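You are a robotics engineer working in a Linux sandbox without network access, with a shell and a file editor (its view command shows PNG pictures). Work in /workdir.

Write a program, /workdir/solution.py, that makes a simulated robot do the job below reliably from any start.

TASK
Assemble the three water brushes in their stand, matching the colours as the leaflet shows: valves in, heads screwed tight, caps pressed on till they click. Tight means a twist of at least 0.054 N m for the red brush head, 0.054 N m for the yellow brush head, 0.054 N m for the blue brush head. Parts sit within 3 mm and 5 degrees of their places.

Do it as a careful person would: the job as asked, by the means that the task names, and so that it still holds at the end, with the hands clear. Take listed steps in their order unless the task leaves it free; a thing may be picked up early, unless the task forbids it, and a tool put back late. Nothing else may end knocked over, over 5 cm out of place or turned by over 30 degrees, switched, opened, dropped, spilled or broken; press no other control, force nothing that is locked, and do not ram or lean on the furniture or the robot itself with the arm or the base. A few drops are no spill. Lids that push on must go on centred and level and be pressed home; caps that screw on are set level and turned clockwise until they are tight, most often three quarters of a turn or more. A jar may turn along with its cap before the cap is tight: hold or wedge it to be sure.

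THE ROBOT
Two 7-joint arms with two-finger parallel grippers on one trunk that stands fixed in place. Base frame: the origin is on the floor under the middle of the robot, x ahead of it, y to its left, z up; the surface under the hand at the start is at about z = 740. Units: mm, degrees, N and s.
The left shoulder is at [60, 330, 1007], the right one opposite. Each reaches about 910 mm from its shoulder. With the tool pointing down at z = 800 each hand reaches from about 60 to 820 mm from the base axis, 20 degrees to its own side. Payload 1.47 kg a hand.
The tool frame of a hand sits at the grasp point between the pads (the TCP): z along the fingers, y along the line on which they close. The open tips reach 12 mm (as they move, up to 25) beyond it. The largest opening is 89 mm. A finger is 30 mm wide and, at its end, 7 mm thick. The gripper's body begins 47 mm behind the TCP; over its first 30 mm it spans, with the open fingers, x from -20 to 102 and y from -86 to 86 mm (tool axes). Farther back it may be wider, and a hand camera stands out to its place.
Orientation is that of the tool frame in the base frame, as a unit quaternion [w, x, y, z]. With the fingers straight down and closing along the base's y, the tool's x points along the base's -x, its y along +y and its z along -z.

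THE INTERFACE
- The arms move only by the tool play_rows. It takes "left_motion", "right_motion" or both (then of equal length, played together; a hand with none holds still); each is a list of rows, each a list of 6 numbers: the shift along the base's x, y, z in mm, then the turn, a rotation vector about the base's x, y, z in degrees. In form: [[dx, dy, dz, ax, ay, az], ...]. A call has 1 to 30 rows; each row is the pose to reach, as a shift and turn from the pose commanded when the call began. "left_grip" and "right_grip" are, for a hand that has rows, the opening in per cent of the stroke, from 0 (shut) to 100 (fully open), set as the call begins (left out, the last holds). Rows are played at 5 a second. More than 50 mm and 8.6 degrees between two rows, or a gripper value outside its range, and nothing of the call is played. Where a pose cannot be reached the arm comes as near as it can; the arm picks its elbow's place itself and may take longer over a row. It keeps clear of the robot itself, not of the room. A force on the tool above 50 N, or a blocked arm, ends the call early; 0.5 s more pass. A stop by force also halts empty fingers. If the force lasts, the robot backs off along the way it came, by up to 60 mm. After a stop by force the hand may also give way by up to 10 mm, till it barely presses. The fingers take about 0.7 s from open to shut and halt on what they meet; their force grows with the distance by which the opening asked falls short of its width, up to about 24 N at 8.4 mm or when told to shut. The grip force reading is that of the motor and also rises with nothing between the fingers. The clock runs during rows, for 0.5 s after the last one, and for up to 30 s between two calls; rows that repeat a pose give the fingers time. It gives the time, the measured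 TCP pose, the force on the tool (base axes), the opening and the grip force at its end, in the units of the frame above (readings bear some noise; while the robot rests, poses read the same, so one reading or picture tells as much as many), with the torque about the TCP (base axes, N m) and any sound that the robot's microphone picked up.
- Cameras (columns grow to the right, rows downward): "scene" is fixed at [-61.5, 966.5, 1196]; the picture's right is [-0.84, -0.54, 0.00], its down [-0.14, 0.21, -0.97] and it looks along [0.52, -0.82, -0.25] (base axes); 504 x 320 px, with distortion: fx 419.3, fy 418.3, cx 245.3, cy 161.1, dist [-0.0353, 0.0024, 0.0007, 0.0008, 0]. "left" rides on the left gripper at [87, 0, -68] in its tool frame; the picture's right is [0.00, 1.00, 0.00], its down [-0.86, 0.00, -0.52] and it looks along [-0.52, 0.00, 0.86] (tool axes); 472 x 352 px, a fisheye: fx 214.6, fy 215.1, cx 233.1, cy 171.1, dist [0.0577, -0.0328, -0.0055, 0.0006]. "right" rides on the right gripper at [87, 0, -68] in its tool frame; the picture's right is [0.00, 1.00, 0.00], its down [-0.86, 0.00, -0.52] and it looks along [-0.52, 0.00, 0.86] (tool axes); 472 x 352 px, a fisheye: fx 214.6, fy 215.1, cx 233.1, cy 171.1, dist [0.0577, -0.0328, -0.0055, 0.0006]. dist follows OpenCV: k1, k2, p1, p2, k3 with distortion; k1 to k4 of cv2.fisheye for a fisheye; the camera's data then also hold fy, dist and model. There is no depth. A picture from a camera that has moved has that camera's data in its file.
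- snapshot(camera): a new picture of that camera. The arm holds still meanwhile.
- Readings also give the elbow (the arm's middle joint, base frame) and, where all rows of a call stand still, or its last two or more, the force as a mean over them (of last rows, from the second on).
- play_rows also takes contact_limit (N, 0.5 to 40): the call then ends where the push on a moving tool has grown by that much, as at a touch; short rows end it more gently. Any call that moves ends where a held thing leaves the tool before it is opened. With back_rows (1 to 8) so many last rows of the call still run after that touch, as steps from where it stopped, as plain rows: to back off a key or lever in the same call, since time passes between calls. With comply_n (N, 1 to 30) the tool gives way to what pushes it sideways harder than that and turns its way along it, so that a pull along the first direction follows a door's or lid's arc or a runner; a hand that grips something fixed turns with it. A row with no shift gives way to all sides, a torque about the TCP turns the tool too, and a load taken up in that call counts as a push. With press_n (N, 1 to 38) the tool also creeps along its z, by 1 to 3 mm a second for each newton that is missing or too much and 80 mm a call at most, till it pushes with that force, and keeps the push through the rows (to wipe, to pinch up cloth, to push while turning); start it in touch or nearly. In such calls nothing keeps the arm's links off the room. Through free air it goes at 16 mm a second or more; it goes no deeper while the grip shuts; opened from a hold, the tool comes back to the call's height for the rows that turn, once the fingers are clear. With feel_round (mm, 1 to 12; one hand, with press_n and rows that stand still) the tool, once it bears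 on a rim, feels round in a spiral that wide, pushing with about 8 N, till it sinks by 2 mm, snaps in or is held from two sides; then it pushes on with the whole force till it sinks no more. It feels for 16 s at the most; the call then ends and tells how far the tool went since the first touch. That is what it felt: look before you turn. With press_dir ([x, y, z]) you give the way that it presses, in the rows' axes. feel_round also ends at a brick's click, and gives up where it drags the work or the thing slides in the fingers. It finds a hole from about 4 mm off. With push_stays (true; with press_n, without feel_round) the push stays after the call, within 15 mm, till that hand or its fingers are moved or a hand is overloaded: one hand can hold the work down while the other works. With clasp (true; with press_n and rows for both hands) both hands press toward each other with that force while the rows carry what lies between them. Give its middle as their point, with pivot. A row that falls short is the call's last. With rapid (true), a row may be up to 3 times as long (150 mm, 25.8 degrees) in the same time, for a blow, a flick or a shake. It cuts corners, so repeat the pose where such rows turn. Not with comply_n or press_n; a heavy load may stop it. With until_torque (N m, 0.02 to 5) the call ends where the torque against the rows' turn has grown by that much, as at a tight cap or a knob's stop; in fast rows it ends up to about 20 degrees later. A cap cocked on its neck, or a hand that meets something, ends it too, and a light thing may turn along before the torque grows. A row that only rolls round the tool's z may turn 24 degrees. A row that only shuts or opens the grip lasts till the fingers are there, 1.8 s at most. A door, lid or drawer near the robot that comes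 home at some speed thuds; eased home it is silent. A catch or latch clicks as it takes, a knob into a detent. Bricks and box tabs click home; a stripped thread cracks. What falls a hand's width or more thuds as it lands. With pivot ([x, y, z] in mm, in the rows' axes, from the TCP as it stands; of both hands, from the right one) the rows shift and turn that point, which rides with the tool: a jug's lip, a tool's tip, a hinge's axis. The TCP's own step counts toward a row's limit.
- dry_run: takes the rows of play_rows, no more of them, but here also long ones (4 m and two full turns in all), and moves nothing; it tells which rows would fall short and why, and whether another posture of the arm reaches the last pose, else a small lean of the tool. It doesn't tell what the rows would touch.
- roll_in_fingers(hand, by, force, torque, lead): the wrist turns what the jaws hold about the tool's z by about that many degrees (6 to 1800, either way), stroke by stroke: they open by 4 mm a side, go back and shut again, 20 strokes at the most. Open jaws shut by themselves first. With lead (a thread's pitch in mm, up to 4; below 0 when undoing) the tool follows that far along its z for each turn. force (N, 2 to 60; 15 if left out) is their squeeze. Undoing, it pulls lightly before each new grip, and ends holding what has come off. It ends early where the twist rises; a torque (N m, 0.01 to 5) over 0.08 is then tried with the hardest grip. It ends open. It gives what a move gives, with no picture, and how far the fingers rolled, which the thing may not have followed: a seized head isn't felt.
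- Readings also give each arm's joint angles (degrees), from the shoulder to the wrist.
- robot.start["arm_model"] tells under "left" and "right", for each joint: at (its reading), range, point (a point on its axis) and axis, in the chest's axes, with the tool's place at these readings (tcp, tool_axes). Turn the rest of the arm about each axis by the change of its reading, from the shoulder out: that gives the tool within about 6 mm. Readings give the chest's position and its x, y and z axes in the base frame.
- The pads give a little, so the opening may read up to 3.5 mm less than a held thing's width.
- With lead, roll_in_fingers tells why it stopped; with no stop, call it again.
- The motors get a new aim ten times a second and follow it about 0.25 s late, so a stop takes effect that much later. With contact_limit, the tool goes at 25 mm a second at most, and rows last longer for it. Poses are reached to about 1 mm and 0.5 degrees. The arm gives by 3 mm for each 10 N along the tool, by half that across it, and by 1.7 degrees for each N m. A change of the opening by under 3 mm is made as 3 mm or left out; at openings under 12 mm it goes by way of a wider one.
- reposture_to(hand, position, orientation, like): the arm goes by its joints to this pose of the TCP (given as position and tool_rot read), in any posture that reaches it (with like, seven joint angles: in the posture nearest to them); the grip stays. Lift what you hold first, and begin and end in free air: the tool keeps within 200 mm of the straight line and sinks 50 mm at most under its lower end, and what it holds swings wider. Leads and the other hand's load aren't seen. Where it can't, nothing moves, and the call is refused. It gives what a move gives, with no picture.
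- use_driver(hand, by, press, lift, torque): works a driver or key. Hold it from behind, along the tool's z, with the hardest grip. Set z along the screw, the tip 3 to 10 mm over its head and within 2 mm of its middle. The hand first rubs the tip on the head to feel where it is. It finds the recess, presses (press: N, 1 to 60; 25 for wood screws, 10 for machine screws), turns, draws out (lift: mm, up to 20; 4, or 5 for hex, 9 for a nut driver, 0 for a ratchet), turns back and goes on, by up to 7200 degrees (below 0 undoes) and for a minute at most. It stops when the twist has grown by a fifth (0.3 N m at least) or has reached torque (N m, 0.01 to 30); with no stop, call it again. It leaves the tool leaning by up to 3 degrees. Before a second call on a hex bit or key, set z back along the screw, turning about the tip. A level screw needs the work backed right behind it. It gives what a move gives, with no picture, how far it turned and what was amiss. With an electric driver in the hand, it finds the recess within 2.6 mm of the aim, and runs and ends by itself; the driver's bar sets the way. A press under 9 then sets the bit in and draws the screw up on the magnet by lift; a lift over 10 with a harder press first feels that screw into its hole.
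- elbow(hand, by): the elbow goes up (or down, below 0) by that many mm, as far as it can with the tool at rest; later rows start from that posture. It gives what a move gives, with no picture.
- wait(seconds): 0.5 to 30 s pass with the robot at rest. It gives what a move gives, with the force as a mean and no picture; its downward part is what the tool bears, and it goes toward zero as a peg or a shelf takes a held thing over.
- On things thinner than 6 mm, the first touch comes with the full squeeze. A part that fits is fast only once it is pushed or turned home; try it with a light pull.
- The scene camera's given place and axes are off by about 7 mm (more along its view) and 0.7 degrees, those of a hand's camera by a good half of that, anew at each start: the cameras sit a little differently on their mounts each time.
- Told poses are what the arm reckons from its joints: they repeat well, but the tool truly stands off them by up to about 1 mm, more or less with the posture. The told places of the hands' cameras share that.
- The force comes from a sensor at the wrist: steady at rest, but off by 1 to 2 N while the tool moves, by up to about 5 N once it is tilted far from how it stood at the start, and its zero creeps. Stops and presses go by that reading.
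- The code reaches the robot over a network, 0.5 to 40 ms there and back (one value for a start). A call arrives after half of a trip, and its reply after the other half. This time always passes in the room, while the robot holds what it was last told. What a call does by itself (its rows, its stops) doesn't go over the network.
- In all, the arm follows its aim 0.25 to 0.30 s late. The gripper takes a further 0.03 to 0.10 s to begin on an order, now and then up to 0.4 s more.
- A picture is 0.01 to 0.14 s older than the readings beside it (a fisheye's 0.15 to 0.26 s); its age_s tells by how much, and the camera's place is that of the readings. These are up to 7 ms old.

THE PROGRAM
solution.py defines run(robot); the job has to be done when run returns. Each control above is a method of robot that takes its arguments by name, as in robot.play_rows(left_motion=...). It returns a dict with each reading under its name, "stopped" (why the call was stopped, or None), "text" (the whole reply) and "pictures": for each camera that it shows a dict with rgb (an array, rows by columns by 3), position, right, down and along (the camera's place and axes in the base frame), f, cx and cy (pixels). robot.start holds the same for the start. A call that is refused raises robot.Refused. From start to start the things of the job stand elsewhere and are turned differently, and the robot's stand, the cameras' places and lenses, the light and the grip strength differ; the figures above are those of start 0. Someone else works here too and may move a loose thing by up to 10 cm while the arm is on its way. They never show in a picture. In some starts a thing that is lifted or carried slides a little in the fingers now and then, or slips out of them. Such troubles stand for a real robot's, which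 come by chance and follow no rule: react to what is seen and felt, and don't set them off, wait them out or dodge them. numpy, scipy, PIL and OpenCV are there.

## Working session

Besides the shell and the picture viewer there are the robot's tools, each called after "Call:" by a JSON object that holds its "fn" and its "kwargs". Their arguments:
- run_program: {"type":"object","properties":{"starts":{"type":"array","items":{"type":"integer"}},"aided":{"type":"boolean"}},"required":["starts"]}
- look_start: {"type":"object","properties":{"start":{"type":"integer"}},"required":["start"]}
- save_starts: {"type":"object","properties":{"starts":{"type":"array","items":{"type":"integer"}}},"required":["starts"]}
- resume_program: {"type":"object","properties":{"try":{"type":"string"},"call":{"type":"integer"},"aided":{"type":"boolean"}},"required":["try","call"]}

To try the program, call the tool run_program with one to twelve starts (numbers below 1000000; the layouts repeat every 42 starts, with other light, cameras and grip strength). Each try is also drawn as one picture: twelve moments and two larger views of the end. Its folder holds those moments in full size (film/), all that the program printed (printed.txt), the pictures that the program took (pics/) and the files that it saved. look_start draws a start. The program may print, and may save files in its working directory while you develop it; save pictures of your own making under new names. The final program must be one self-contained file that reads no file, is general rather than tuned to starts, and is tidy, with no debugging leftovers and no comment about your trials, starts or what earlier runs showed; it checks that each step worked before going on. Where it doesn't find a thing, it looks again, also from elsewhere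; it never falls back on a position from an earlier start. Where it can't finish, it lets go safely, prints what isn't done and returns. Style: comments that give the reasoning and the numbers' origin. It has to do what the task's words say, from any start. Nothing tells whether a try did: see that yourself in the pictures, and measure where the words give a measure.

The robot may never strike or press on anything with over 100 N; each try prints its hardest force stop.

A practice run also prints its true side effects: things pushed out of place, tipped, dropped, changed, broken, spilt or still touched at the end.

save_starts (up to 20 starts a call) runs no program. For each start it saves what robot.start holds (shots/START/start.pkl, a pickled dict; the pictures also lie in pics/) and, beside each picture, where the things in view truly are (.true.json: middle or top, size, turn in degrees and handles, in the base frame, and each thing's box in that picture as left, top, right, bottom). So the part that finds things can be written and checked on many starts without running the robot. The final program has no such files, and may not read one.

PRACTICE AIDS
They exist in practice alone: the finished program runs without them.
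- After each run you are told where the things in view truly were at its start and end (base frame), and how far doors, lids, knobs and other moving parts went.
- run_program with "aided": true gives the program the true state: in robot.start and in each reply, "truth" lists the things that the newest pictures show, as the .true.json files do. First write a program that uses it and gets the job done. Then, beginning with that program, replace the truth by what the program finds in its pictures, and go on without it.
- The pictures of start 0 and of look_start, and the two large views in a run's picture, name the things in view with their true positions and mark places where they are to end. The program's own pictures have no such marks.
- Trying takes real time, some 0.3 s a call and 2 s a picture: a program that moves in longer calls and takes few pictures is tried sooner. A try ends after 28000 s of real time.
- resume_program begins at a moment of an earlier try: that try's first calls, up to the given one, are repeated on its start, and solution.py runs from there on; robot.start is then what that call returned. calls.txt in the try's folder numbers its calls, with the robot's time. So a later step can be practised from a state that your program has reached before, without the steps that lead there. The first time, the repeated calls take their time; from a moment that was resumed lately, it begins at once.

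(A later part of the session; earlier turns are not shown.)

```bash
cd /workdir && sed -n 1000,1420p solution.py
```

```text
def calibrate(hand, far, close):
    """Finds how the camera sits on the hand: the dots must be in the same place from every view. Tells if all close
    views agree, which they don't if the stand was moved."""
    world = hand.cell.world

    def unpack(x):
        return Pose(x[:3], turn(x[3:6], 1.0)), world.stand.nudged([x[6], x[7], 0, 0, 0, x[8]])

    def misses(x):   # in units of the 0.4 mm that the arm's pose is good to; the mount is good to 5 mm and 0.6 degrees
        mount, stand = unpack(x)
        return np.concatenate([(view.project(stand(dot), view.told @ mount) - pixel) / view.scale(stand.p) / 0.4
                               for view, dot, pixel in sightings] + [x[:3] / 5, x[3:6] / 0.6])

    for _ in range(2):   # the first round's mount helps to find the dots that it missed
        sightings = []
        for view, (colour, x) in itertools.product(far + close, world.slots.items()):
            dot = Pose(world.stand([x, DOT_OFFSET, DOT_HEIGHT]), world.stand.R)
            if shows(view, dot(ring(DOT_RADIUS + 2)), []).all():
                # The camera may sit over 10 mm off, along its view too, which changes the dot's size.
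                guesses = [dot + shift for shift in grid((0, -9, 9), (0, -9, 9), [0])]
                seen, support = best_fit([(ring(DOT_RADIUS), colour)], guesses, [view], [8, 8, 8, 0, 0, 0], np.zeros(3), 6 * view.scale(dot.p))
                if support > 0.8:
                    sightings.append((view, [x, DOT_OFFSET, DOT_HEIGHT], view.project(seen.p)))
        if len(sightings) < 6:
            return False
        solution = least_squares(misses, np.zeros(9), loss="soft_l1", f_scale=2)
        hand.mount, world.stand = unpack(solution.x)
        for view in far + close:
            view.maps.pop("free")
    sizes = np.linalg.norm(solution.fun[:-6].reshape(-1, 2), axis=1)
    agreeing = [view for (view, _, _), size in zip(sightings, sizes) if size < 6]
    return len(close) >= 4 and all(view in agreeing for view in close)


def find_boards(views):
    """Squares of wood with bare table round them; the edges on top tell rails from pegs, and which way they run."""
    plan = Plan(views, BOARD_TOP, 4.0)
    wood = np.maximum(plan.mean("wood"), 0.6 * plan.mean("colourful"))
    yaws, scores = np.arange(0, 90, 3), []
    for yaw in yaws:
        out = np.abs(grid(range(-42, 43), range(-42, 43)) * plan.step @ turn(Z, yaw)[:2, :2]).max(axis=1).reshape(85, 85) - Board.SIZE / 2
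        inside, outside = (out < 0) & (out > -30), (out > 0) & (out < 16)
        scores.append(cv2.filter2D(wood, -1, inside / inside.sum() - outside / outside.sum()))
    boards = []
    for _, point in plan.peaks(np.max(scores, axis=0), 190, 0.5, 2):
        row, column = np.round((point[:2] - plan.LOW) / plan.step).astype(int)
        pose = Pose(point, turn(Z, yaws[np.argmax([score[row, column] for score in scores])]))
        best = sorted(views, key=lambda view: -view.scale(point))[:3]
        pose, _ = fit(Board(pose, False).pieces()[:1], pose, best, [4, 4, 0, 0, 0, 3])
        options = [Board(pose.nudged([0, 0, 0, 0, 0, yaw]), railed) for railed in (True, False) for yaw in (0, 90, 180, 270)]
        boards.append(max(options, key=lambda board: fit(board.pieces()[1:], board.pose, best, np.zeros(6), reach=1.5)[1]))
    return boards


def find_leaflet(views):
    """The leaning plane on which the print looks the same from all views, and the stretch of it that has print."""
    prints = []
    for view in views:
        grey = np.log(view.map("rgb").min(axis=2) + 15)
        prints.append((cv2.GaussianBlur(grey, (0, 0), 1.3) - cv2.GaussianBlur(grey, (0, 0), 6)).clip(-0.15, 0.15) * view.map("free"))

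    def sheet(x, yaw):
        return Pose([x, 0, TABLE], turn(Z, yaw) @ turn(Y, LEAFLET_LEAN) @ np.column_stack([-Y, Z, -X]))

    def agreement(x, yaw, step):
        across = np.arange(-500, 500, step)
        points = sheet(x, yaw)(grid(across, np.arange(45, 150, step), [0]))
        layers = np.array([sample(image, view.project(points)) for image, view in zip(prints, views)])
        return across, (layers.sum(axis=0) ** 2 - (layers ** 2).sum(axis=0)).reshape(len(across), -1).sum(axis=1)

    best = max(grid(np.arange(620, 940, 8), np.arange(-12, 13, 3)), key=lambda place: agreement(*place, 9)[1].sum())
    best = max(best + grid(np.arange(-8, 9, 2), np.arange(-3, 3.1, 0.75)), key=lambda place: agreement(*place, 5)[1].sum())
    across, printed = agreement(*best, 2)
    printed = np.sqrt(np.maximum(printed, 0))
    width = int(LEAFLET_SIZE[0] / 2) - 10   # the print has a margin of 10 mm
    middle = across[np.convolve(printed, np.ones(width), "same").argmax()]
    # The print is lopsided, so the sheet's own edges have the last word.
    paper = [(corners([0, LEAFLET_SIZE[1] / 2, 0], [*LEAFLET_SIZE, 0]), None)]
    fits = [fit(paper, sheet(*best).nudged([middle + shift, 0, 0, 0, 0, 0]), views, [6, 1, 1, 0, 0.5, 0], reach=3)
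            for shift in range(-36, 37, 8)]
    return max(fits, key=lambda result: result[1])[0]


def find_clutter(world, views):
    """Heaps of whatever else is big and colourful."""
    plan = Plan(views, TABLE + 10, 3.0)
    strange = (plan.mean("colourful") > 0.6) & (plan.mean("wood") < 0.4) & could_lie_at(world, plan.points)
    for solid in world.solids():
        if solid not in world.clutter:
            strange[strange] = solid.distance(plan.points[strange]) > 3
    wide = cv2.morphologyEx(strange.astype(np.uint8), cv2.MORPH_OPEN, cv2.getStructuringElement(cv2.MORPH_ELLIPSE, (13, 13)))
    count, labels = cv2.connectedComponents(wide)
    return [Heap(plan, labels == label) for label in range(1, count)]


# ---------------------------------------------------------------- finding the parts

# The stretches of each part that show its colour, as (from, to, radius).
SHOWN = {"barrel": [(0, 90, 9.5), (90, 102, 6.5)], "valve": [(0, 10, 3.6), (10, 21, 5.7)],
         "head": [(0, 27, 10)], "cap": [(0, 49, 9.5)]}
LYING_HEIGHT = {"barrel": 7.5, "valve": 5.7, "head": 10.0, "cap": 9.6}


def material_of(kind, colour):
    return "black" if kind == "valve" else colour


def likeness(kind, colour, middles, axes, views):
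    """For many poses at once: how well the part's colour fills its shape, and stops at its sides and at both ends."""
    stretches, total, weight = SHOWN[kind], 0.0, 1e-6
    for view in views:
        scale = view.scale(middles[0])
        margin, ray = max(2.5, 1.8 / scale), unit(middles - view.pose.p)
        side = unit(np.cross(axes, ray) + 1e-6)
        along, end_on = np.cross(ray, side), (axes * ray).sum(axis=1)[:, None, None]
        (bottom, _, low), (_, top, high) = stretches[0], stretches[-1]
        # Probes as (along the axis, to the side, past an end's face as it is seen, and a plain margin past that).
        wall = 0.7 * (kind == "head")   # neither end of a head has its colour, so its probes keep to the near wall
        groups = [[(z, k * r, wall * r, 0) for a, b, r in stretches for z in np.linspace(a + 2, b - 2, (b - a) // 8 + 2) for k in (-0.6, 0, 0.6)],
                  [(z, k * (r + margin), 0, 0) for a, b, r in stretches for z in np.linspace(a + 3, b - 3, (b - a) // 8 + 2) for k in (-1, 1)],
                  [(bottom, k * low, -low, -margin) for k in (-0.5, 0, 0.5)], [(top, k * high, high, margin) for k in (-0.5, 0, 0.5)]]
        means, seen = [], []
        for group in groups:
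            z, out, face, past = np.array(group).T[:, None, :, None]
            past = past + face * (np.abs(end_on) if means else end_on)
            pixels = view.project(middles[:, None] + (z - MIDDLE[kind]) * axes[:, None] + out * side[:, None] + past * along[:, None])
            free = sample(view.map("free"), pixels)
            means.append((sample(view.map(material_of(kind, colour)), pixels) * free).sum(axis=1) / (free.sum(axis=1) + 1e-6))
            seen.append(free.mean(axis=1))
        share = np.mean(seen, axis=0) ** 4 * scale ** 2
        total = total + share * (means[0] - 0.5 * means[1] - 0.3 * means[2] - 0.3 * means[3])
        weight = weight + share
    return total / (weight + 0.02)


def lay(kind, middle, axis):
    """The pose of a part with its x level."""
    R = frame(axis, np.cross(Z, axis) + 1e-6 * Y)
    return Pose(middle - MIDDLE[kind] * R[:, 2], R)


def gap_under(kind, middles, axes, supports):
    """For many poses at once: how far the part is over the table or the nearest support."""
    down = (axes * axes[:, 2:] - Z)[:, None]
    z, radius = np.array([(z, min(r, LYING_HEIGHT[kind])) for a, b, r in SHOWN[kind] for z in np.linspace(a, b, (b - a) // 6 + 1)]).T
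    underside = (middles[:, None] + (z - MIDDLE[kind])[:, None] * axes[:, None] + radius[:, None] * down).reshape(-1, 3)
    gaps = np.min([underside[:, 2] - TABLE] + [solid.distance(underside) for solid in supports], axis=0)
    return gaps.reshape(len(middles), -1).min(axis=1)


def unrest(kind, middles, axes, supports):
    """A penalty for poses that float, sink into their support, or lean: nearly all parts lie flat or stand."""
    gap = gap_under(kind, middles, axes, supports)
    return 0.02 * np.clip(gap - 1, 0, 10) + 0.05 * np.maximum(-gap - 1, 0) + 0.2 * np.abs(axes[:, 2]) * np.linalg.norm(axes[:, :2], axis=1)


def search(world, kind, colour, point, views, spread):
    """The likeliest pose near a point, lying, leaning or standing, as (likeness, middle, axis)."""
    supports = near(world.supports(), point, SHOWN[kind][-1][1] / 2 + spread + 10)
    ways = [heading(yaw) for yaw in range(0, 180 if kind in ("head", "cap") else 360, 20)]
    poses = [(point + [x, y, z], way) for x, y in grid(*[np.linspace(-spread, spread, 4)] * 2) for z in (-9, 0, 9) for way in ways + [Z]]
    middles, axes = np.array(poses).transpose(1, 0, 2)
    rng, size = np.random.default_rng(0), np.array([[spread / 3, spread / 3, 3.5], [0.2, 0.2, 0.2]])
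    for round_ in range(6):   # each round scatters new poses round the best ones, less widely than the last
        scores = likeness(kind, colour, middles, axes, views) - unrest(kind, middles, axes, supports)
        order = np.argsort(-scores)[:10]
        best = scores[order[0]], middles[order[0]], axes[order[0]]
        if best[0] < 0.15 + 0.05 * round_:
            break
        noise = rng.normal(size=(2, 160, 3)) * size[:, None]
        noise[:, :10], noise[1, 80:, 2] = 0, 0
        middles, axes = np.tile(middles[order], (16, 1)) + noise[0], unit(np.tile(axes[order], (16, 1)) + noise[1])
        size *= 0.68
    return best


def closed_end(cap, views):
    """Above 0 if the cap's top looks like its closed end, which has an opaque band of fuller colour than the tube."""
    votes = 0.0
    for view in views:
        facing = frame(cap.pose.axis, view.pose.p - cap.middle)
        points = np.array([[cap.pose(z * Z) + 9.5 * facing @ heading(around) for around in (-50, -30, -10, 10, 30, 50)]
                           for z in (LENGTH["cap"] - 2.2, LENGTH["cap"] - 8, 2.2, 8)])
        rgb = view.at("rgb", points)
        fullness = np.log(np.ptp(rgb, axis=2) + 5)
        if view.at("free", points).min() > 0.99:
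            side_on = np.linalg.norm(np.cross(cap.pose.axis, unit(view.pose.p - cap.middle)))
            votes += np.median(fullness[0] - fullness[1] - fullness[2] + fullness[3]) * (side_on * view.scale(cap.middle)) ** 2
    return votes


def nose_end(head, views, solids):
    """Above 0 if the head's top looks like its nose: the end that faces a camera is white there, or else a dark bore."""
    votes = 0.0
    for view in views:
        toward = unit(view.pose.p - head.middle)
        facing, end_on = frame(head.pose.axis, toward), toward @ head.pose.axis
        face = head.middle + np.sign(end_on) * MIDDLE["head"] * head.pose.axis + np.outer([-3, 0, 3], facing[:, 1])
        wall = np.array([head.middle + 10 * facing @ heading(around) for around in (-45, -20, 20, 45)])
        if shows(view, np.vstack([face, wall]), solids).all():
            whiter = np.log((np.median(view.at("rgb", face).min(axis=1)) + 5) / (np.median(view.at("rgb", wall).min(axis=1)) + 5))
            pixels = 10 * abs(end_on) * view.scale(head.middle)   # half the face's width, as it is seen
            votes += np.sign(end_on) * np.clip(whiter - 0.25, -0.4, 0.4) * ramp(pixels, 2, 8)
    return votes


def trace(part, views, solids=()):
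    """The part moved onto its edges, and their support. One that nearly lies flat or stands straight does so exactly."""
    kind, pivot = part.kind, MIDDLE[part.kind] * Z
    pose, _ = fit(part.pieces(), part.pose, views, [3, 2, 3, 7, 10, 3], pivot, max(3.0, 4 * views[0].scale(part.middle)), solids)
    slant, nearly = angle(pose.axis, Z), 14 if kind == "valve" else 5
    slack = [2, 2, 2, 5, 5, 3]
    if abs(slant - 90) < nearly:
        pose, slack = lay(kind, pose(pivot), pose.axis * [1, 1, 0]), [2, 2, 2, 0, 5, 0]
    elif abs(slant - 90) > 90 - nearly:
        pose, slack = lay(kind, pose(pivot), Z * np.sign(pose.axis[2])), [2, 2, 2, 0, 0, 0]
    pose, support = fit(part.pieces(), pose, views, slack, pivot, 2.5, solids)
    return part.at(pose), support


def identify(kind, colour, middle, axis, views, solids=()):
    """Fits the part both ways round, and returns the better one with its edges' support."""
    options, ways = [], [axis, -axis]
    if kind == "valve":   # so stubby that its colour says little about its slant
        level = unit(axis * [1, 1, 0] + 1e-6 * X)
        ways = [level * sign * np.cos(slant) + Z * np.sin(slant) for sign in (1, -1) for slant in (-0.7, 0, 0.7)]
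        ways = [Z] + [way for way in ways if abs(way @ axis) > 0.6]
    for way in ways:
        shift = (way - axis) * (MIDDLE[kind] - SHOWN[kind][-1][1] / 2)
        part, support = trace(Part(kind, colour, lay(kind, middle + shift, way)), views, solids)
        if kind == "cap":
            hint = closed_end(part, views)
        elif kind == "head":
            hint = nose_end(part, views, solids) + fit(part.pieces()[1:], part.pose, views, [0.5, 0.5, 1, 3, 3, 0], MIDDLE[kind] * Z, 2, solids)[1]
        else:
            hint = 0.5 * likeness(kind, colour, part.middle[None], part.pose.axis[None], views)[0]
        slanted = abs(part.pose.axis[2]) * np.linalg.norm(part.pose.axis[:2])
        options.append((support + hint - 0.3 * slanted, support, part))
    _, support, part = max(options, key=lambda option: option[0])
    return part, support


def could_lie_at(world, points):
    """False for the leaflet's print, for points inside the stand, and for those in the air beside it."""
    on_leaflet = world.leaflet.local(points)
    behind_leaflet = (np.abs(on_leaflet[..., 0]) < LEAFLET_SIZE[0] / 2) & (on_leaflet[..., 2] < 0)
    over_stand = (np.abs(world.stand.local(points) - STAND_OFFSET * Y)[..., :2] < STAND_SIZE[:2] / 2).all(axis=-1)
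    return ~behind_leaflet & (over_stand == (points[..., 2] > STAND_TOP))


def overlap(part, other):
    """Whether the coloured stretches of two parts are in one place. A head's white nose may well lie inside a cap."""
    cores = part.pose(np.outer(np.linspace(3, SHOWN[part.kind][-1][1] - 3, 8), Z))
    return min(solid.distance(cores).min() for solid in other.solids()[:1 if other.kind == "head" else None]) < 1


def nearest_views(world, views, point, count):
    """The nearest views that have the point in sight."""
    views = [view for view in views if shows(view, point[None], world.fixtures())[0]]
    return sorted(views, key=lambda view: -view.scale(point))[:count]


def doubt(world, point):
    """Counts against places that have misled before, and against the folds and shadows of other things."""
    return 0.4 * sum(np.linalg.norm(point - place) < 12 for place in world.mistaken) + 0.2 * (point[2] > STAND_TOP) \
        + 0.25 * bool(near(world.clutter, point, 20))


def find_parts(world, views, wanted):
    """Looks over the table and the stand's top for the wanted (kind, colour) pairs; the best matches get their
    places first."""
    plans, options = [Plan(views, z) for z in (TABLE + 7, BOARD_TOP + 9, BOARD_TOP + 18, STAND_TOP + 8)], []
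    for kind, colour in dict.fromkeys(wanted):
        disc, apart, most = (("black", 4, 10), 14, 16) if kind == "valve" else ((colour, 7, 18), 22, 9)
        # The views agree on a spot only in the plan at its own height.
        scores = np.array([plan.spots(*disc) * could_lie_at(world, plan.points) for plan in plans])
        heights = np.array([plan.points[0, 0, 2] for plan in plans])[scores.argmax(axis=0)]
        peaks = plans[0].peaks(scores.max(axis=0), apart, 0.15, 40, heights)
        peaks.sort(key=lambda peak: doubt(world, peak[1]) - peak[0])
        sights = [(point, nearest_views(world, views, point, 3)) for _, point in peaks[:most]]
        guesses = [(*search(world, kind, colour, point, best, 24 if kind == "barrel" else 9), best) for point, best in sights if best]
        parts = []
        for score, middle, axis, best in sorted(guesses, key=lambda guess: doubt(world, guess[1]) - guess[0]):
            if score > 0.35 and len(parts) < wanted.count((kind, colour)) + 3 and could_lie_at(world, middle) \
                    and all(np.linalg.norm(middle - part.middle) > 7 for part in parts):
                part, support = identify(kind, colour, middle, axis, best, world.fixtures())
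                parts.append(part)
                options.append((score + 0.5 * support - doubt(world, middle), part))
    found, missing = [], list(wanted)
    for score, part in sorted(options, key=lambda option: -option[0]):
        if (part.kind, part.colour) in missing and not any(overlap(part, other) or overlap(other, part) for other in found):
            missing.remove((part.kind, part.colour))
            found.append(part)
    return found


# ---------------------------------------------------------------- choosing how to hold a part

WIDTH = {"barrel": 20.0, "valve": 11.4, "head": 20.0, "cap": 19.0}
# The stretch of each part's axis that the pads may bear on, and the length of it that makes a good hold.
BEARING = {"barrel": (52, 87, 18), "valve": (10, 19, 8), "head": (0, 26, 16), "cap": (12, 47, 16)}
PAD_LENGTH = 32.0
# A short part that lies along a wall can still be pinched by its ends, if only to be moved. Pinched aslant it may
# squirt out, so that is the last resort.
SKEWS = {"valve": (30, -30, 60, -60, 90), "cap": (90,)}
# Heights of a part's foot over its seat: where it meets the brush or the stand, and where it is let go.
ENTRY = {"barrel": 28.0, "valve": 10.0, "head": 24.0, "cap": 36.0}
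REST = {"barrel": 0.0, "valve": 0.0, "head": 6.0, "cap": 0.0}


def tool_on_part(kind, pitch, side, out, along):
    """The tool in a part's axes, with the hand on the part's +y side. Pitch is 0 for a hand that comes along the
    axis from the top, and 90 for one square to it. Side 1 has the camera toward the top. The fingertips' middle is
    so far out from the axis and along it."""
    fingers = turn(X, -pitch) @ -Z
    return Pose(out * Y + along * Z - tip_depth(WIDTH[kind]) * fingers, frame(fingers, side * (turn(X, -pitch) @ -Y)))


def rooms(points, shifts, solids, table=True):
    """The least gap of the points to the solids and the table, for each of many shifts."""
    moved = (points + shifts[:, None]).reshape(-1, 3)
    gaps = [moved[:, 2] - (TABLE if table else 0)] + [solid.distance(moved) for solid in solids]
    return np.min(gaps, axis=0).reshape(len(shifts), -1).min(axis=1)


@functools.lru_cache(maxsize=None)
def holds(kind, pitch, to_put):
    """The ways that the pads can bear on a part at a pitch, as rows of (out, along, merit). They must reach past its
    axis, or they squeeze it out; a hold that is to put the part in must keep them off what the part goes into."""
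    first, last, enough = BEARING[kind]
    table = grid([0], np.arange(-9, 7.1, 0.75 if pitch else 3), np.arange(first - 10, last + 13, 1 if kind == "valve" else 2))
    tool = tool_on_part(kind, pitch, 1, 0, 0)
    x, _, z = tool.local(np.outer(np.arange(first + 0.5, last), Z) - table[:, None]).transpose(2, 0, 1)
    back = tip_depth(WIDTH[kind]) - z
    inside = np.minimum(np.minimum(FINGER_HALF_WIDTH - np.abs(x), PAD_LENGTH - back) + 3, back)
    bearing = ramp(inside, 0, 3).sum(axis=1) / enough
    merit = np.minimum(bearing, 1) + 0.015 * np.minimum(inside.max(axis=1), 7) - 0.008 * np.abs(x.mean(axis=1))
    usable = bearing > 0.4
    if to_put:
        world = World()
        world.stand, world.slots = Pose(STAND_TOP * Z, np.eye(3)), {"red": 0.0}
        world.built["red"], world.fast = KINDS[:KINDS.index(kind)], {("head", "red")}
        fingers = (world.seat(kind, "red") @ tool)(finger_balls(WIDTH[kind])[:, :3]) + Z * REST[kind]
        merit -= 0.2 * (rooms(fingers, table, world.solids()) < 1)
        usable &= rooms(fingers + Z * (3 if kind == "valve" else 0), table, world.solids()) > 1   # a valve is pressed home later
    return np.column_stack([table[:, 1:], merit])[usable]


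class Grasp:
    """A tool pose on a part, the part in tool axes, the opening to come down with, and how good all that is."""

    def __init__(self, tool, held, opening, merit):
        self.tool, self.held, self.opening, self.merit = tool, held, opening, merit


def best_hold(table, pose, tool, width, opening, solids):
    """Of the holds at one pitch and roll, the best that leaves the fingers 1.2 mm of room, as (merit, out, along)."""
    fingers = tool(np.vstack([finger_balls(opening), finger_balls(width)])[:, :3])
    tips = fingers.reshape(2, -1, 14, 3)[[0, 1], :, [2, 0]].reshape(-1, 3)   # outer edges when open, inner when shut
    # The tips' edges alone sift out most holds; the rest are tried with the whole fingers and the tips' way down.
    for points in (tips, np.vstack([fingers] + [tips + Z * up for up in (7, 14, 21)])):
        room = rooms(points, table[:, :2] @ pose.R[:, 1:].T, solids)
        merits = table[:, 2] + 0.07 * np.minimum(room, 3)
        order = [i for i in np.argsort(-merits) if room[i] >= 1.2][:14]
        if not order:
            return None
        best, table = (merits[order[0]], *table[order[0], :2]), table[order]
    return best


def pinched(part, roll, skew):
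    """What the pads close on, as (kind, pose, width). Aslant, that is a stub across the part's middle, as long as a
    valve's body and as thick as the part is that way."""
    if not skew:
        return part.kind, part.pose.nudged([0, 0, 0, 0, 0, roll]), WIDTH[part.kind]
    stub = lay("valve", part.pose(LENGTH[part.kind] / 2 * Z), heading(heading_of(part.pose.axis) + skew))
    across = stub.local(part.vertices())[:, 0]
    return "valve", stub.nudged([0, 0, 0, 0, 0, roll]), round(2 * np.abs(across).max())


def grasps(world, part, to_put=True):
    """Grasps that leave the fingers and the palm room, the best first."""
    solids = near(world.solids(skip=[part]), part.middle, 260)
    close = near(solids, part.middle, 40 + LENGTH[part.kind] / 2)
    standing = abs(part.pose.axis[2]) > 0.7
    rolls = (0, 180) if part.kind == "barrel" else range(0, 360, 15) if standing else (0, 12, -12, 22, -22, 32, -32)
    ways = list(itertools.product((0, 20, 35, 45, 60, 70, 80, 90) + (() if to_put else (105, 120, 135, 160, 180)), rolls, [0]))
    if not (to_put or standing):
        ways += itertools.product((60, 80, 90, 105, 120), (0, 8, -8), SKEWS.get(part.kind, ()))
    found = []
    for (pitch, roll, skew), spare in itertools.product(ways, (9, 4)):
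        kind, pose, width = pinched(part, roll, skew)
        tool, table = pose @ tool_on_part(kind, pitch, 1, 0, 0), holds(kind, pitch, to_put)
        hold = tool.axis[2] < -0.55 and len(table) and best_hold(table, pose, tool, width, width + spare, close)
        for side in (1, -1) if hold else ():
            grip = tool_on_part(kind, pitch, side, *hold[1:])
            room = clearance(placed(palm_balls(width + spare), pose @ grip), solids + part.solids())
            if room >= 4 and (pitch or side == 1):
                # A hand that is nearly upright at the table and slants down at the stand has most room in both
                # places; with its camera on the top's side, it looks down on what the part goes into.
                awkward = (0.004 * pitch if standing else 0.009 * abs(pitch - 70) + 0.005 * abs(roll)) \
                    + 0.25 * (side < 0 and to_put) + {0: 0, 90: 0.2}.get(skew, 1) + 0.15 * (spare < 5) + 0.02 * max(10 - room, 0)
                held = (pose @ grip).inverse() @ (part.pose if skew else pose)
                found.append(Grasp(pose @ grip, part.at(held), width + spare, hold[0] - awkward))
    return sorted(found, key=lambda grasp: -grasp.merit)


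def postures_along(hand, poses, opening, solids):
    """(cost, joints at the first pose) for poses that are passed in straight moves, or None."""
    palm = palm_balls(opening)
    found = all(map(hand.arm.may_reach, poses)) and clearance(placed(palm, poses[-1]), solids) >= 3 \
        and hand.posture(poses[-1], solids, need=3, tool_balls=palm)
    if found:
        cost, joints = found
        for pose in poses[-2::-1]:
            joints = hand.arm.solve(pose, joints, margin=10)
            if joints is None or hand.room(joints, solids, palm) < 3:
                return None
        return cost, joints
    return None
```

```bash
cd /workdir && sed -n 1420,1830p solution.py
```

```text
    return None


def approach(held, seat, aside):
    """The tool's poses for putting a part in: drawn back and aside, so that neither the fingers nor the part hide
    the place; risen from there; over the place; and home."""
    home = seat @ held.pose.inverse()
    over = home + Z * (ENTRY[held.kind] + 12)
    back = home + (home.R @ [0, 42 * aside, -50] + Z * {"barrel": 48, "valve": 30, "head": 35, "cap": 5}[held.kind])
    return back, back + Z * max(over.p[2] - back.p[2], 0), over, home + Z * REST[held.kind]


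def plan_put(hand, held, colour):
    """The joints to begin from, the seat's turn about its axis and the side to look from, or None. Only a barrel's
    turn is bound."""
    world, options = hand.cell.world, []
    others = world.solids(skip_brush=colour)
    balls = np.vstack([finger_balls(WIDTH[held.kind] + 12), palm_balls(WIDTH[held.kind] + 12)])
    laden = np.vstack([balls, held.balls()])
    for yaw, aside in grid((0, 180) if held.kind == "barrel" else range(0, 360, 15), (-1, 1)):
        seat = world.seat(held.kind, colour).nudged([0, 0, 0, 0, 0, yaw])
        back, risen, over, home = poses = approach(held, seat, aside)
        room = min(clearance(placed(balls, home), others), *(clearance(placed(laden, pose), others) for pose in (back, risen.toward(over, 0.5), over)))
        if room >= 4:
            hidden = any(solid.blocks(seat(ENTRY[held.kind] * Z)[None], back(CAMERA.p))[0] for solid in world.brush_solids(but=colour))
            awkward = angle(seat.R[:, 1], (hand.arm.points[0] - seat.p) * [1, 1, 0])
            options.append((awkward - 3 * min(room, 18) + 60 * hidden + hand.cell.whim(80), yaw, aside, poses))
    reached = []
    for cost, yaw, aside, poses in sorted(options, key=lambda option: option[0])[:16]:
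        found = len(reached) < 4 and postures_along(hand, poses, WIDTH[held.kind], world.solids())
        if found:
            reached.append((cost + 0.3 * (found[0] + hand.arm.strain(found[1])), found[1], yaw, aside))
    return min(reached, key=lambda option: option[0])[1:] if reached else None


HOVER = 55.0   # a part that is so far under the fingertips shows above them in the picture


def plan_pick(hand, part, colour=None):
    """The best grasp that the arm can make, and that can put the part into that colour's place if one is given,
    with the joints to hover over it. None if there is none."""
    world, can_put, options = hand.cell.world, {}, []
    solids = world.solids(skip=[part])
    rated = [(grasp.merit - hand.cell.whim(0.3), grasp) for grasp in grasps(world, part, colour is not None)]
    for merit, grasp in sorted(rated, key=lambda option: -option[0])[:60]:
        if options and merit < options[0][0]:
            break
        slant = tuple(grasp.held.pose.axis.round(2))
        if can_put.get(slant, True):
            found = postures_along(hand, [grasp.tool + HOVER * Z, grasp.tool], grasp.opening, solids)
            if found and slant not in can_put:
                can_put[slant] = colour is None or plan_put(hand, grasp.held, colour) is not None
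            if found and can_put[slant]:
                options.append((merit - 0.0004 * found[0], grasp, found[1]))
                options.sort(key=lambda option: -option[0])
                if len(options) == 4:
                    break
    return options[0][1:] if options else None


SHOVE = 40.0   # this far from a wall, the fingers fit round any part
# How far the fingers lean outward for reach, and how far that lean is swung aside to pass what stands before the part.
LEANS = [(0, 0), (22, 0), (35, 0), (48, 0), (35, 35), (35, -35), (48, 35), (48, -35), (56, 0)]


def behind(part, way, R):
    """Poses with those axes from which shut fingers push a part that way, each with a cost. They are 2 mm behind it;
    best low down and squarely behind its middle, else off to a side, or so high that they pass over a board's edge
    and need less reach."""
    fingers, across, heights = finger_balls(0)[:, :3] @ R.T, np.cross(Z, way), part.vertices()[:, 2]
    edge = fingers[fingers[:, 2] < fingers[:, 2].min() + 4]
    front = np.vstack([edge, fingers[::3], edge + 7 * Z, edge + 14 * Z])
    for aside, up in grid((0, 4, -4, 9, -9), (2, 12.5)):
        if abs(aside) < np.ptp(edge @ across) / 2 - 2 and up < np.ptp(heights) - 6:
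            at = part.middle - edge.mean(axis=0) + aside * across
            at[2] = max(heights.min(), TABLE) + up - edge[:, 2].min()
            places = at - np.outer(np.arange(8, LENGTH[part.kind] - MIDDLE[part.kind] + 34), way)
            clear = rooms(front, places, part.solids(), table=False) > 2
            yield Pose(places[clear.argmax()], R), 0.6 * abs(aside) + 0.4 * up


def plan_shove(hand, part):
    """A straight push that takes a part away from other things, and nearer if the hand can't stand upright over it
    (from 700 mm out), as (joints to hover with, first pose, the way), or None. On the way the part may slide along
    a wall, and loose parts may be pushed aside."""
    world, fingers = hand.cell.world, finger_balls(0)[::3, :3]
    body, out = part.vertices(), (part.middle - hand.arm.points[0]) * [1, 1, 0]
    close, fixed = (near(world.solids(skip), part.middle, LENGTH[part.kind] + 2 * SHOVE) for skip in ([part], world.loose))
    tall = [solid for solid in close if solid.pose.p[2] + solid.reach[2] > part.middle[2]]
    options = []
    for way in map(heading, heading_of(part.pose.axis) + np.arange(0, 360, 15)):
        path = np.outer(np.linspace(0, SHOVE, 8), way)
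        if rooms(body + 3 * Z, path, fixed).min() < -2.5:
            continue
        gain = min(rooms(body, path[-1:], tall, table=False)[0], 30) - 0.6 * max(np.linalg.norm(out + path[-1]) - 700, 0) \
            + 3 * min(rooms(body + 3 * Z, path, close).min(), 0)
        for (lean, swing), yaw in itertools.product(LEANS, (0, 90)):
            R = turn(heading(heading_of(out) + swing - 90), lean) @ frame(-Z, heading(heading_of(way) + yaw))
            for first, cost in behind(part, way, R):
                if hand.arm.may_reach(first) and rooms(first(fingers), np.outer([0, 10, 20], Z), close).min() > 1 \
                        and rooms(first(fingers), path, fixed).min() > 1:
                    merit = gain - cost - 0.1 * lean - 4 * (yaw == 0) + 2 * min(rooms(first(fingers), path, close).min(), 0)
                    options += [(merit - hand.cell.whim(20), first.nudged([0, 0, 0, 0, 0, flip]), way) for flip in (0, 180)]
    solids = world.solids(skip=[part])
    for _, first, way in sorted(options, key=lambda option: -option[0]):
        found = postures_along(hand, [first + HOVER * Z, first, first + SHOVE * way], 0, solids)
        if found:
            return found[1], first, way
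    return None


# ---------------------------------------------------------------- getting to know the table

# Places of the camera (y toward the hand's own side), and how far the fingers lean forward there. The first three see
# that half of the table from three directions; the others look again, lower and from elsewhere.
SURVEY = [((470, 370, 1080), 40), ((470, 90, 1080), 40), ((680, 230, 1060), 32)]
SURVEY_AGAIN = [((330, 250, 1050), 30), ((560, 480, 1000), 35), ((600, 20, 1040), 30), ((730, 400, 1000), 35)]


def survey(hand, places=SURVEY):
    """Pictures of the table from high up, with the fingers shut so that they hide little."""
    hand.other.park()
    hand.grip(0)
    views = []
    for eye, lean in places:
        R = frame(turn(Y, -lean) @ -Z, X)
        try:
            hand.reach(Pose(np.array(eye) * [1, hand.side, 1] - R @ CAMERA.p, R))
            views.append(hand.picture())
        except Trouble as trouble:
            print(trouble)
    return views


def circle_stand(hand):
    """Pictures of the dots with the hand turned and tilted in turn; only that tells its camera's offset from theirs."""
    middle, views = hand.cell.world.stand([0, DOT_OFFSET / 2, 0]), []
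    outward = heading_of(middle - hand.arm.points[0])
    for yaw, lean, height in ((0, 55, 75), (-115, 0, 60), (0, 0, 100), (115, 0, 60)):
        # Leaning outward gives the arm more reach, and a higher place more room.
        for more, higher, share in grid((0, 20, 35), (0, 40), (1, 0.8)):
            R = turn(Z, outward) @ turn(Y, -max(lean, more)) @ turn(Z, yaw * share) @ frame(-Z, X)
            ray = R @ turn(Y, 13) @ CAMERA.axis
            eye = middle + ray * (height + higher + (R @ CAMERA.p)[2]) / ray[2]
            try:
                hand.reach(Pose(eye - R @ CAMERA.p, R))
            except Trouble:
                continue
            views.append(hand.picture())
            break
    return views


def seek_stand(hand, views=None):
    """Finds the stand in the given survey or a new one, else from other places. Returns the views that show it."""
    views = views or survey(hand)
    if not find_stand(hand.cell.world, views):
        views = survey(hand, SURVEY_AGAIN)
        if not find_stand(hand.cell.world, views):
            raise Trouble("the stand isn't found")
    return views


def explore(cell):
    """Finds the fixtures, measures both cameras' mounts on the stand's dots, and then finds the parts."""
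    world, views = cell.world, []
    for hand in cell.hands.values():
        own = survey(hand)
        hand.white = table_colour(own)
        world.leaflet = world.leaflet or find_leaflet(own)
        for _ in range(3):
            own = seek_stand(hand, own)
            if calibrate(hand, own, circle_stand(hand)):
                break
            own = survey(hand)
        views += own
    world.leaflet = find_leaflet(views)
    take_stock(cell, views)


def take_stock(cell, views=None):
    """Finds everything loose anew. Where that has not helped before, it also looks from other places."""
    world = cell.world
    if views is None:
        places = SURVEY + (SURVEY_AGAIN if cell.setbacks > 1 else [])
        views = [view for hand in cell.hands.values() for view in survey(hand, places)]
        find_stand(world, views)
    views = [view.without_stand() for view in views]
    wanted = [(kind, None if kind == "valve" else colour) for kind in KINDS for colour in COLOURS if kind not in world.built[colour]]
    world.boards = find_boards(views)
    world.clutter = find_clutter(world, views)
    world.loose = find_parts(world, views, wanted)
    world.clutter = find_clutter(world, views)   # a huddle of parts may have passed for clutter


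# ---------------------------------------------------------------- picking a part up

class Gone(Trouble):
    """The part isn't where it was thought to be."""


def eyes_round(world, part, headings, elevations, distance=135.0):
    """Camera places round a part; those with no other thing in the line of sight come first."""
    eyes = [part.middle + distance * (heading(yaw) * np.cos(up) + Z * np.sin(up)) for up in np.radians(elevations) for yaw in headings]
    marks = part.pose(np.outer([0, SHOWN[part.kind][-1][1]], Z)) + 3 * Z
    others = near(world.solids(skip=[part]), part.middle, distance)
    return sorted(eyes, key=lambda eye: any(solid.blocks(marks, eye).any() for solid in others))


def stubby(part):
    """Such a part has no length to show from straight above."""
    return part.kind == "valve" or abs(part.pose.axis[2]) > 0.7


def examine(hand, part):
    """Looks at a part from above and then from the side, along it if it lies: that shows which way round it is.
    Puts it and its neighbours right in the world."""
    world, kind = hand.cell.world, part.kind
    hand.other.park()
    hand.grip(0)
    expected, toward_arm = part.middle, heading_of(hand.arm.points[0] - part.middle)
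    last_resort = eyes_round(world, part, toward_arm + np.array([0, 25, -25]), [55, 42], 170.0)   # for a far part
    eyes = eyes_round(world, part, toward_arm + np.array([180, 90, -90, 0]), [60] if stubby(part) else [85, 70])
    world.mistaken.append(expected)   # till the pictures bear it out
    views = [hand.look(expected, eyes + last_resort)]
    score, middle, axis = search(world, kind, part.colour, expected, views, 12)
    if score > 0.4:
        part.pose = lay(kind, middle, axis)
    if stubby(part):
        headings = heading_of(views[0].pose.p - part.middle) + np.array([90, -90, 135, -135])
    else:
        headings = heading_of(part.pose.axis) + np.array([0, 180, 25, -25, 155, 205])
    last_resort = [eye for eye in last_resort if np.linalg.norm(eye - views[0].pose.p) > 50]
    views.append(hand.look(part.middle, eyes_round(world, part, headings, [48, 62]) + last_resort))
    # One picture alone may have misled, so the search also begins anew where the part was expected.
    guesses = [search(world, kind, part.colour, point, views, spread) for point, spread in ((part.middle, 6), (expected, 12))]
    score, middle, axis = max(guesses, key=lambda guess: guess[0])
    seen, support = identify(kind, part.colour, middle, axis, views, world.fixtures())
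    if score < 0.4 or support < (0.57 if kind == "valve" else 0.4):   # black on light shows better than clear plastic
        raise Gone(f"the {part} isn't where it seemed to be")
    world.mistaken.pop()
    sunk = -gap_under(kind, seen.middle[None], seen.pose.axis[None], world.supports())[0]
    part.pose = seen.pose + Z * max(sunk - 0.5, 0)   # its shadow can draw the outline down
    for other in world.loose:
        if other is not part and near(other.solids(), part.middle, 35 + LENGTH[kind] / 2):
            seen, support = identify(other.kind, other.colour, other.middle, other.pose.axis, views, world.fixtures())
            if support > 0.5:
                other.pose = seen.pose


def holding(hand):
    """Empty fingers shut all the way."""
    return hand.held is not None and hand.opening > 3


def holding_square(hand):
    """The pads give a little, and a round part that sits at their very edge reads narrower still."""
    return -3.5 < hand.opening - WIDTH[hand.held.kind] < 2.5


def check_hold(hand):
    if not holding(hand):
        name, hand.held = hand.held, None
        raise Gone(f"the {name} isn't between the fingers")


def come_down(hand, part, tool, joints):
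    """Hovers, makes sure that the part is still there, and lowers the fingers to a pose by it, feeling for obstacles."""
    hand.go(joints, tool + HOVER * Z)
    view = hand.picture()
    if fit(part.pieces(), part.pose, [view], [1, 1, 1, 1, 1, 0], MIDDLE[part.kind] * Z, 3.0, hand.cell.world.fixtures())[1] < 0.3 \
            and shows(view, part.vertices(), []).mean() > 0.5:
        raise Gone(f"the {part} has moved")
    high = tool + Z * (LENGTH[part.kind] * abs(part.pose.axis[2]) + 18)
    touched = hand.glide(high, contact_limit=4) or hand.glide(tool, step=2.0, contact_limit=3)
    if touched and hand.pose.p[2] > tool.p[2] + 1.5:
        hand.glide(tool + HOVER * Z)
        raise Trouble(f"the fingers met something on their way down to the {part}")
    if touched:   # moving them while they touch a board would drag it along
        hand.glide(hand.aim + Z * 1.2)


def shove(hand, part):
    """Pushes a part to where there is more room round it. Tells if this hand could."""
    hand.other.park()
    plan = plan_shove(hand, part)
    if plan:
        joints, first, way = plan
        hand.grip(0)
        come_down(hand, part, first, joints)
        hand.glide(hand.aim + SHOVE * way, step=2.0, contact_limit=4)
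        part.pose += (hand.pose.p - first.p) * [1, 1, 0]
        hand.glide(hand.aim - 4 * way)
        hand.glide(hand.aim + HOVER * Z)
    return plan is not None


def pick(hand, part, grasp, joints):
    """Grips a part and lifts it."""
    world = hand.cell.world
    hand.grip(grasp.opening)
    come_down(hand, part, grasp.tool, joints)
    hand.grip(0)
    world.loose.remove(part)
    hand.held = part.at(grasp.held.pose + (hand.pose.local(part.middle) - grasp.held.middle) * [1, 0, 1])
    if part.kind == "head" and near([other.solids()[0] for other in world.loose if other.kind == "cap"], part.pose(52 * Z), 0):
        # Lifted with its nose in a cap, it would fling that away.
        hand.glide(hand.aim + (Z - 28 * part.pose.axis), step=2.0, contact_limit=3)
    hand.glide(hand.aim + 15 * Z, step=5.0)
    hand.glide(grasp.tool + (HOVER + 15) * Z)
    check_hold(hand)


def lay_down(hand):
    """Sets the held part down by feel on a free patch of the table: lying, unless the hand would be too level for
    that. Returns the part as it lies there."""
    world, held = hand.cell.world, hand.held
    solids, fingers = world.solids(), held.pose.R[2]
    spots = grid(range(380, 701, 40), range(-400, 401, 40), [TABLE])
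    room = np.min([solid.distance(spots) for solid in solids], axis=0)
    costs = np.linalg.norm(spots - [420, 180 * hand.side, TABLE], axis=1) - 8 * np.minimum(room, 90) + [hand.cell.whim(200) for _ in spots]
    for spot, yaw in itertools.product(spots[np.argsort(costs)[:8]], (180, 135, 225, 90, 270, 0)):
        if abs(fingers[2]) < 0.85:
            pose = lay(held.kind, spot + Z * LYING_HEIGHT[held.kind], heading(yaw))
        else:
            pose = Pose(spot + Z * LENGTH[held.kind] * (fingers[2] > 0), frame(-Z * np.sign(fingers[2]), heading(yaw)))
        tool = pose @ held.pose.inverse()
        found = postures_along(hand, [tool + HOVER * Z, tool + 5 * Z], hand.opening + 9, solids)
        if found:
            hand.go(found[1], tool + HOVER * Z)
            if not hand.glide(tool + 15 * Z, contact_limit=3):
                hand.glide(tool - 6 * Z, step=1.5, contact_limit=2)
            check_hold(hand)
            hand.grip(hand.opening + 9)
            hand.held = None
            world.loose.append(held.at(pose))
            hand.glide(hand.aim + 20 * Z, step=5.0)
            hand.glide(tool + (HOVER + 15) * Z)
            return world.loose[-1]
    raise Trouble(f"there is no room to lay the {held} down")


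# ---------------------------------------------------------------- putting a part in

class StandMoved(Trouble):
    """The stand isn't where it was thought to be."""


class Amiss(Trouble):
    """The top part of a brush is missing or sits wrongly."""

    def __init__(self, what, colour):
        super().__init__(what)
        self.colour = colour


def brush_pieces(world, colour):
    """What shows of a brush as far as it is built, in its barrel's axes."""
    kinds, base = world.built[colour], world.seat("barrel", colour).inverse()
    pieces = Part("barrel", colour, None).pieces()["head" in kinds:]   # a head covers the neck
    if kinds[-1] == "barrel":
        return pieces + [(ring(BORE_RADIUS, LENGTH["barrel"]), "dark")]
    lift = REST["head"] if kinds[-1] == "head" and ("head", colour) not in world.fast else 0
    for kind, shown in {"valve": [("valve", slice(1, 3))], "head": [("head", slice(3))], "cap": [("head", slice(1)), ("cap", slice(1))]}[kinds[-1]]:
        part = Part(kind, colour, base @ world.seat(kind, colour) + Z * lift)
        pieces += [(part.pose(vertices), material) for vertices, material in part.pieces()[shown]]
    return pieces


def sight_brush(world, colour, views):
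    """The pose of a barrel in its socket, where it can lean by 2 degrees. The stand may have crept a little; if
    neither it nor the brush shows where it should, it was moved."""
    stand, stand_support = fit(stand_marks(world), world.stand, views, [3, 3, 0, 0, 0, 2], reach=8, solids=world.brush_solids())
    if stand_support > 0.6:
        world.stand = stand
    barrel = world.seat("barrel", colour)
    if world.built[colour]:
        leaning = [barrel.nudged([0, 0, 0, x, y, 0]) for x, y in grid((0, -1.5, 1.5), (0, -1.5, 1.5))]
        seen, support = best_fit(brush_pieces(world, colour), leaning, views, [0.7, 0.7, 0.5, 1.5, 1.5, 1], SOCKET_DEPTH / 2 * Z,
                                 4.0, world.fixtures() + world.brush_solids(but=colour))
        if support > 0.4:
            return seen
    if stand_support > 0.6:
        return barrel
    raise StandMoved("the stand isn't where it was")


def check_top(world, colour, barrel, view):
    """Before it is covered, the last part put in must show where it belongs. A valve in its seat has an edge along 0.8
    of its outline or more, one that lies across the neck along 0.6; of a clear barrel, far less may show."""
    kind = world.built[colour][-1] if world.built[colour] else None
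    if kind in ("barrel", "valve"):
        pose = barrel + barrel.axis * (world.seat(kind, colour).p[2] - barrel.p[2])
        pieces, solids = Part(kind, colour, pose).pieces()[kind == "valve":], world.fixtures() + world.brush_solids(but=colour)
        if shows(view, pose(outline(pieces, pose, view)[0]), solids).mean() > 0.5 \
                and fit(pieces, pose, [view], [0.7, 0.7, 0.5, 0, 0, 0], reach=2.5, solids=solids)[1] < (0.7 if kind == "valve" else 0.15):
            raise Amiss(f"the {kind} of the {colour} brush doesn't show as it should", colour)


def sight_held(held, view):
    """The part as it sits in the fingers now. It can slide between the pads, mostly toward their tips, and swing
    about their line, no more. A valve's slant may have been misjudged from the first."""
    pivot = held.pose.local(tip_depth(view.opening) * Z)[2] * Z
    guesses = [held.pose + by * Z for by in (0, 2.5, 5, 7.5, 10)]
    if held.kind == "valve":
        guesses += [Pose(held.middle, turn(Y, by)) @ (held.pose - held.middle) for by in (-55, -42, 42, 55)]
    pose, _ = best_fit(held.pieces(), [view.tool @ guess for guess in guesses], [view], [0.1, 1, 1, 2, 0.1, 0], pivot, 4.0, clearly=0.15)
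    return held.at(view.tool.inverse() @ pose)


# Where to try, across the pads and along them. The chamfers catch 1.5 mm; a swing between the pads is hard to see, and
```

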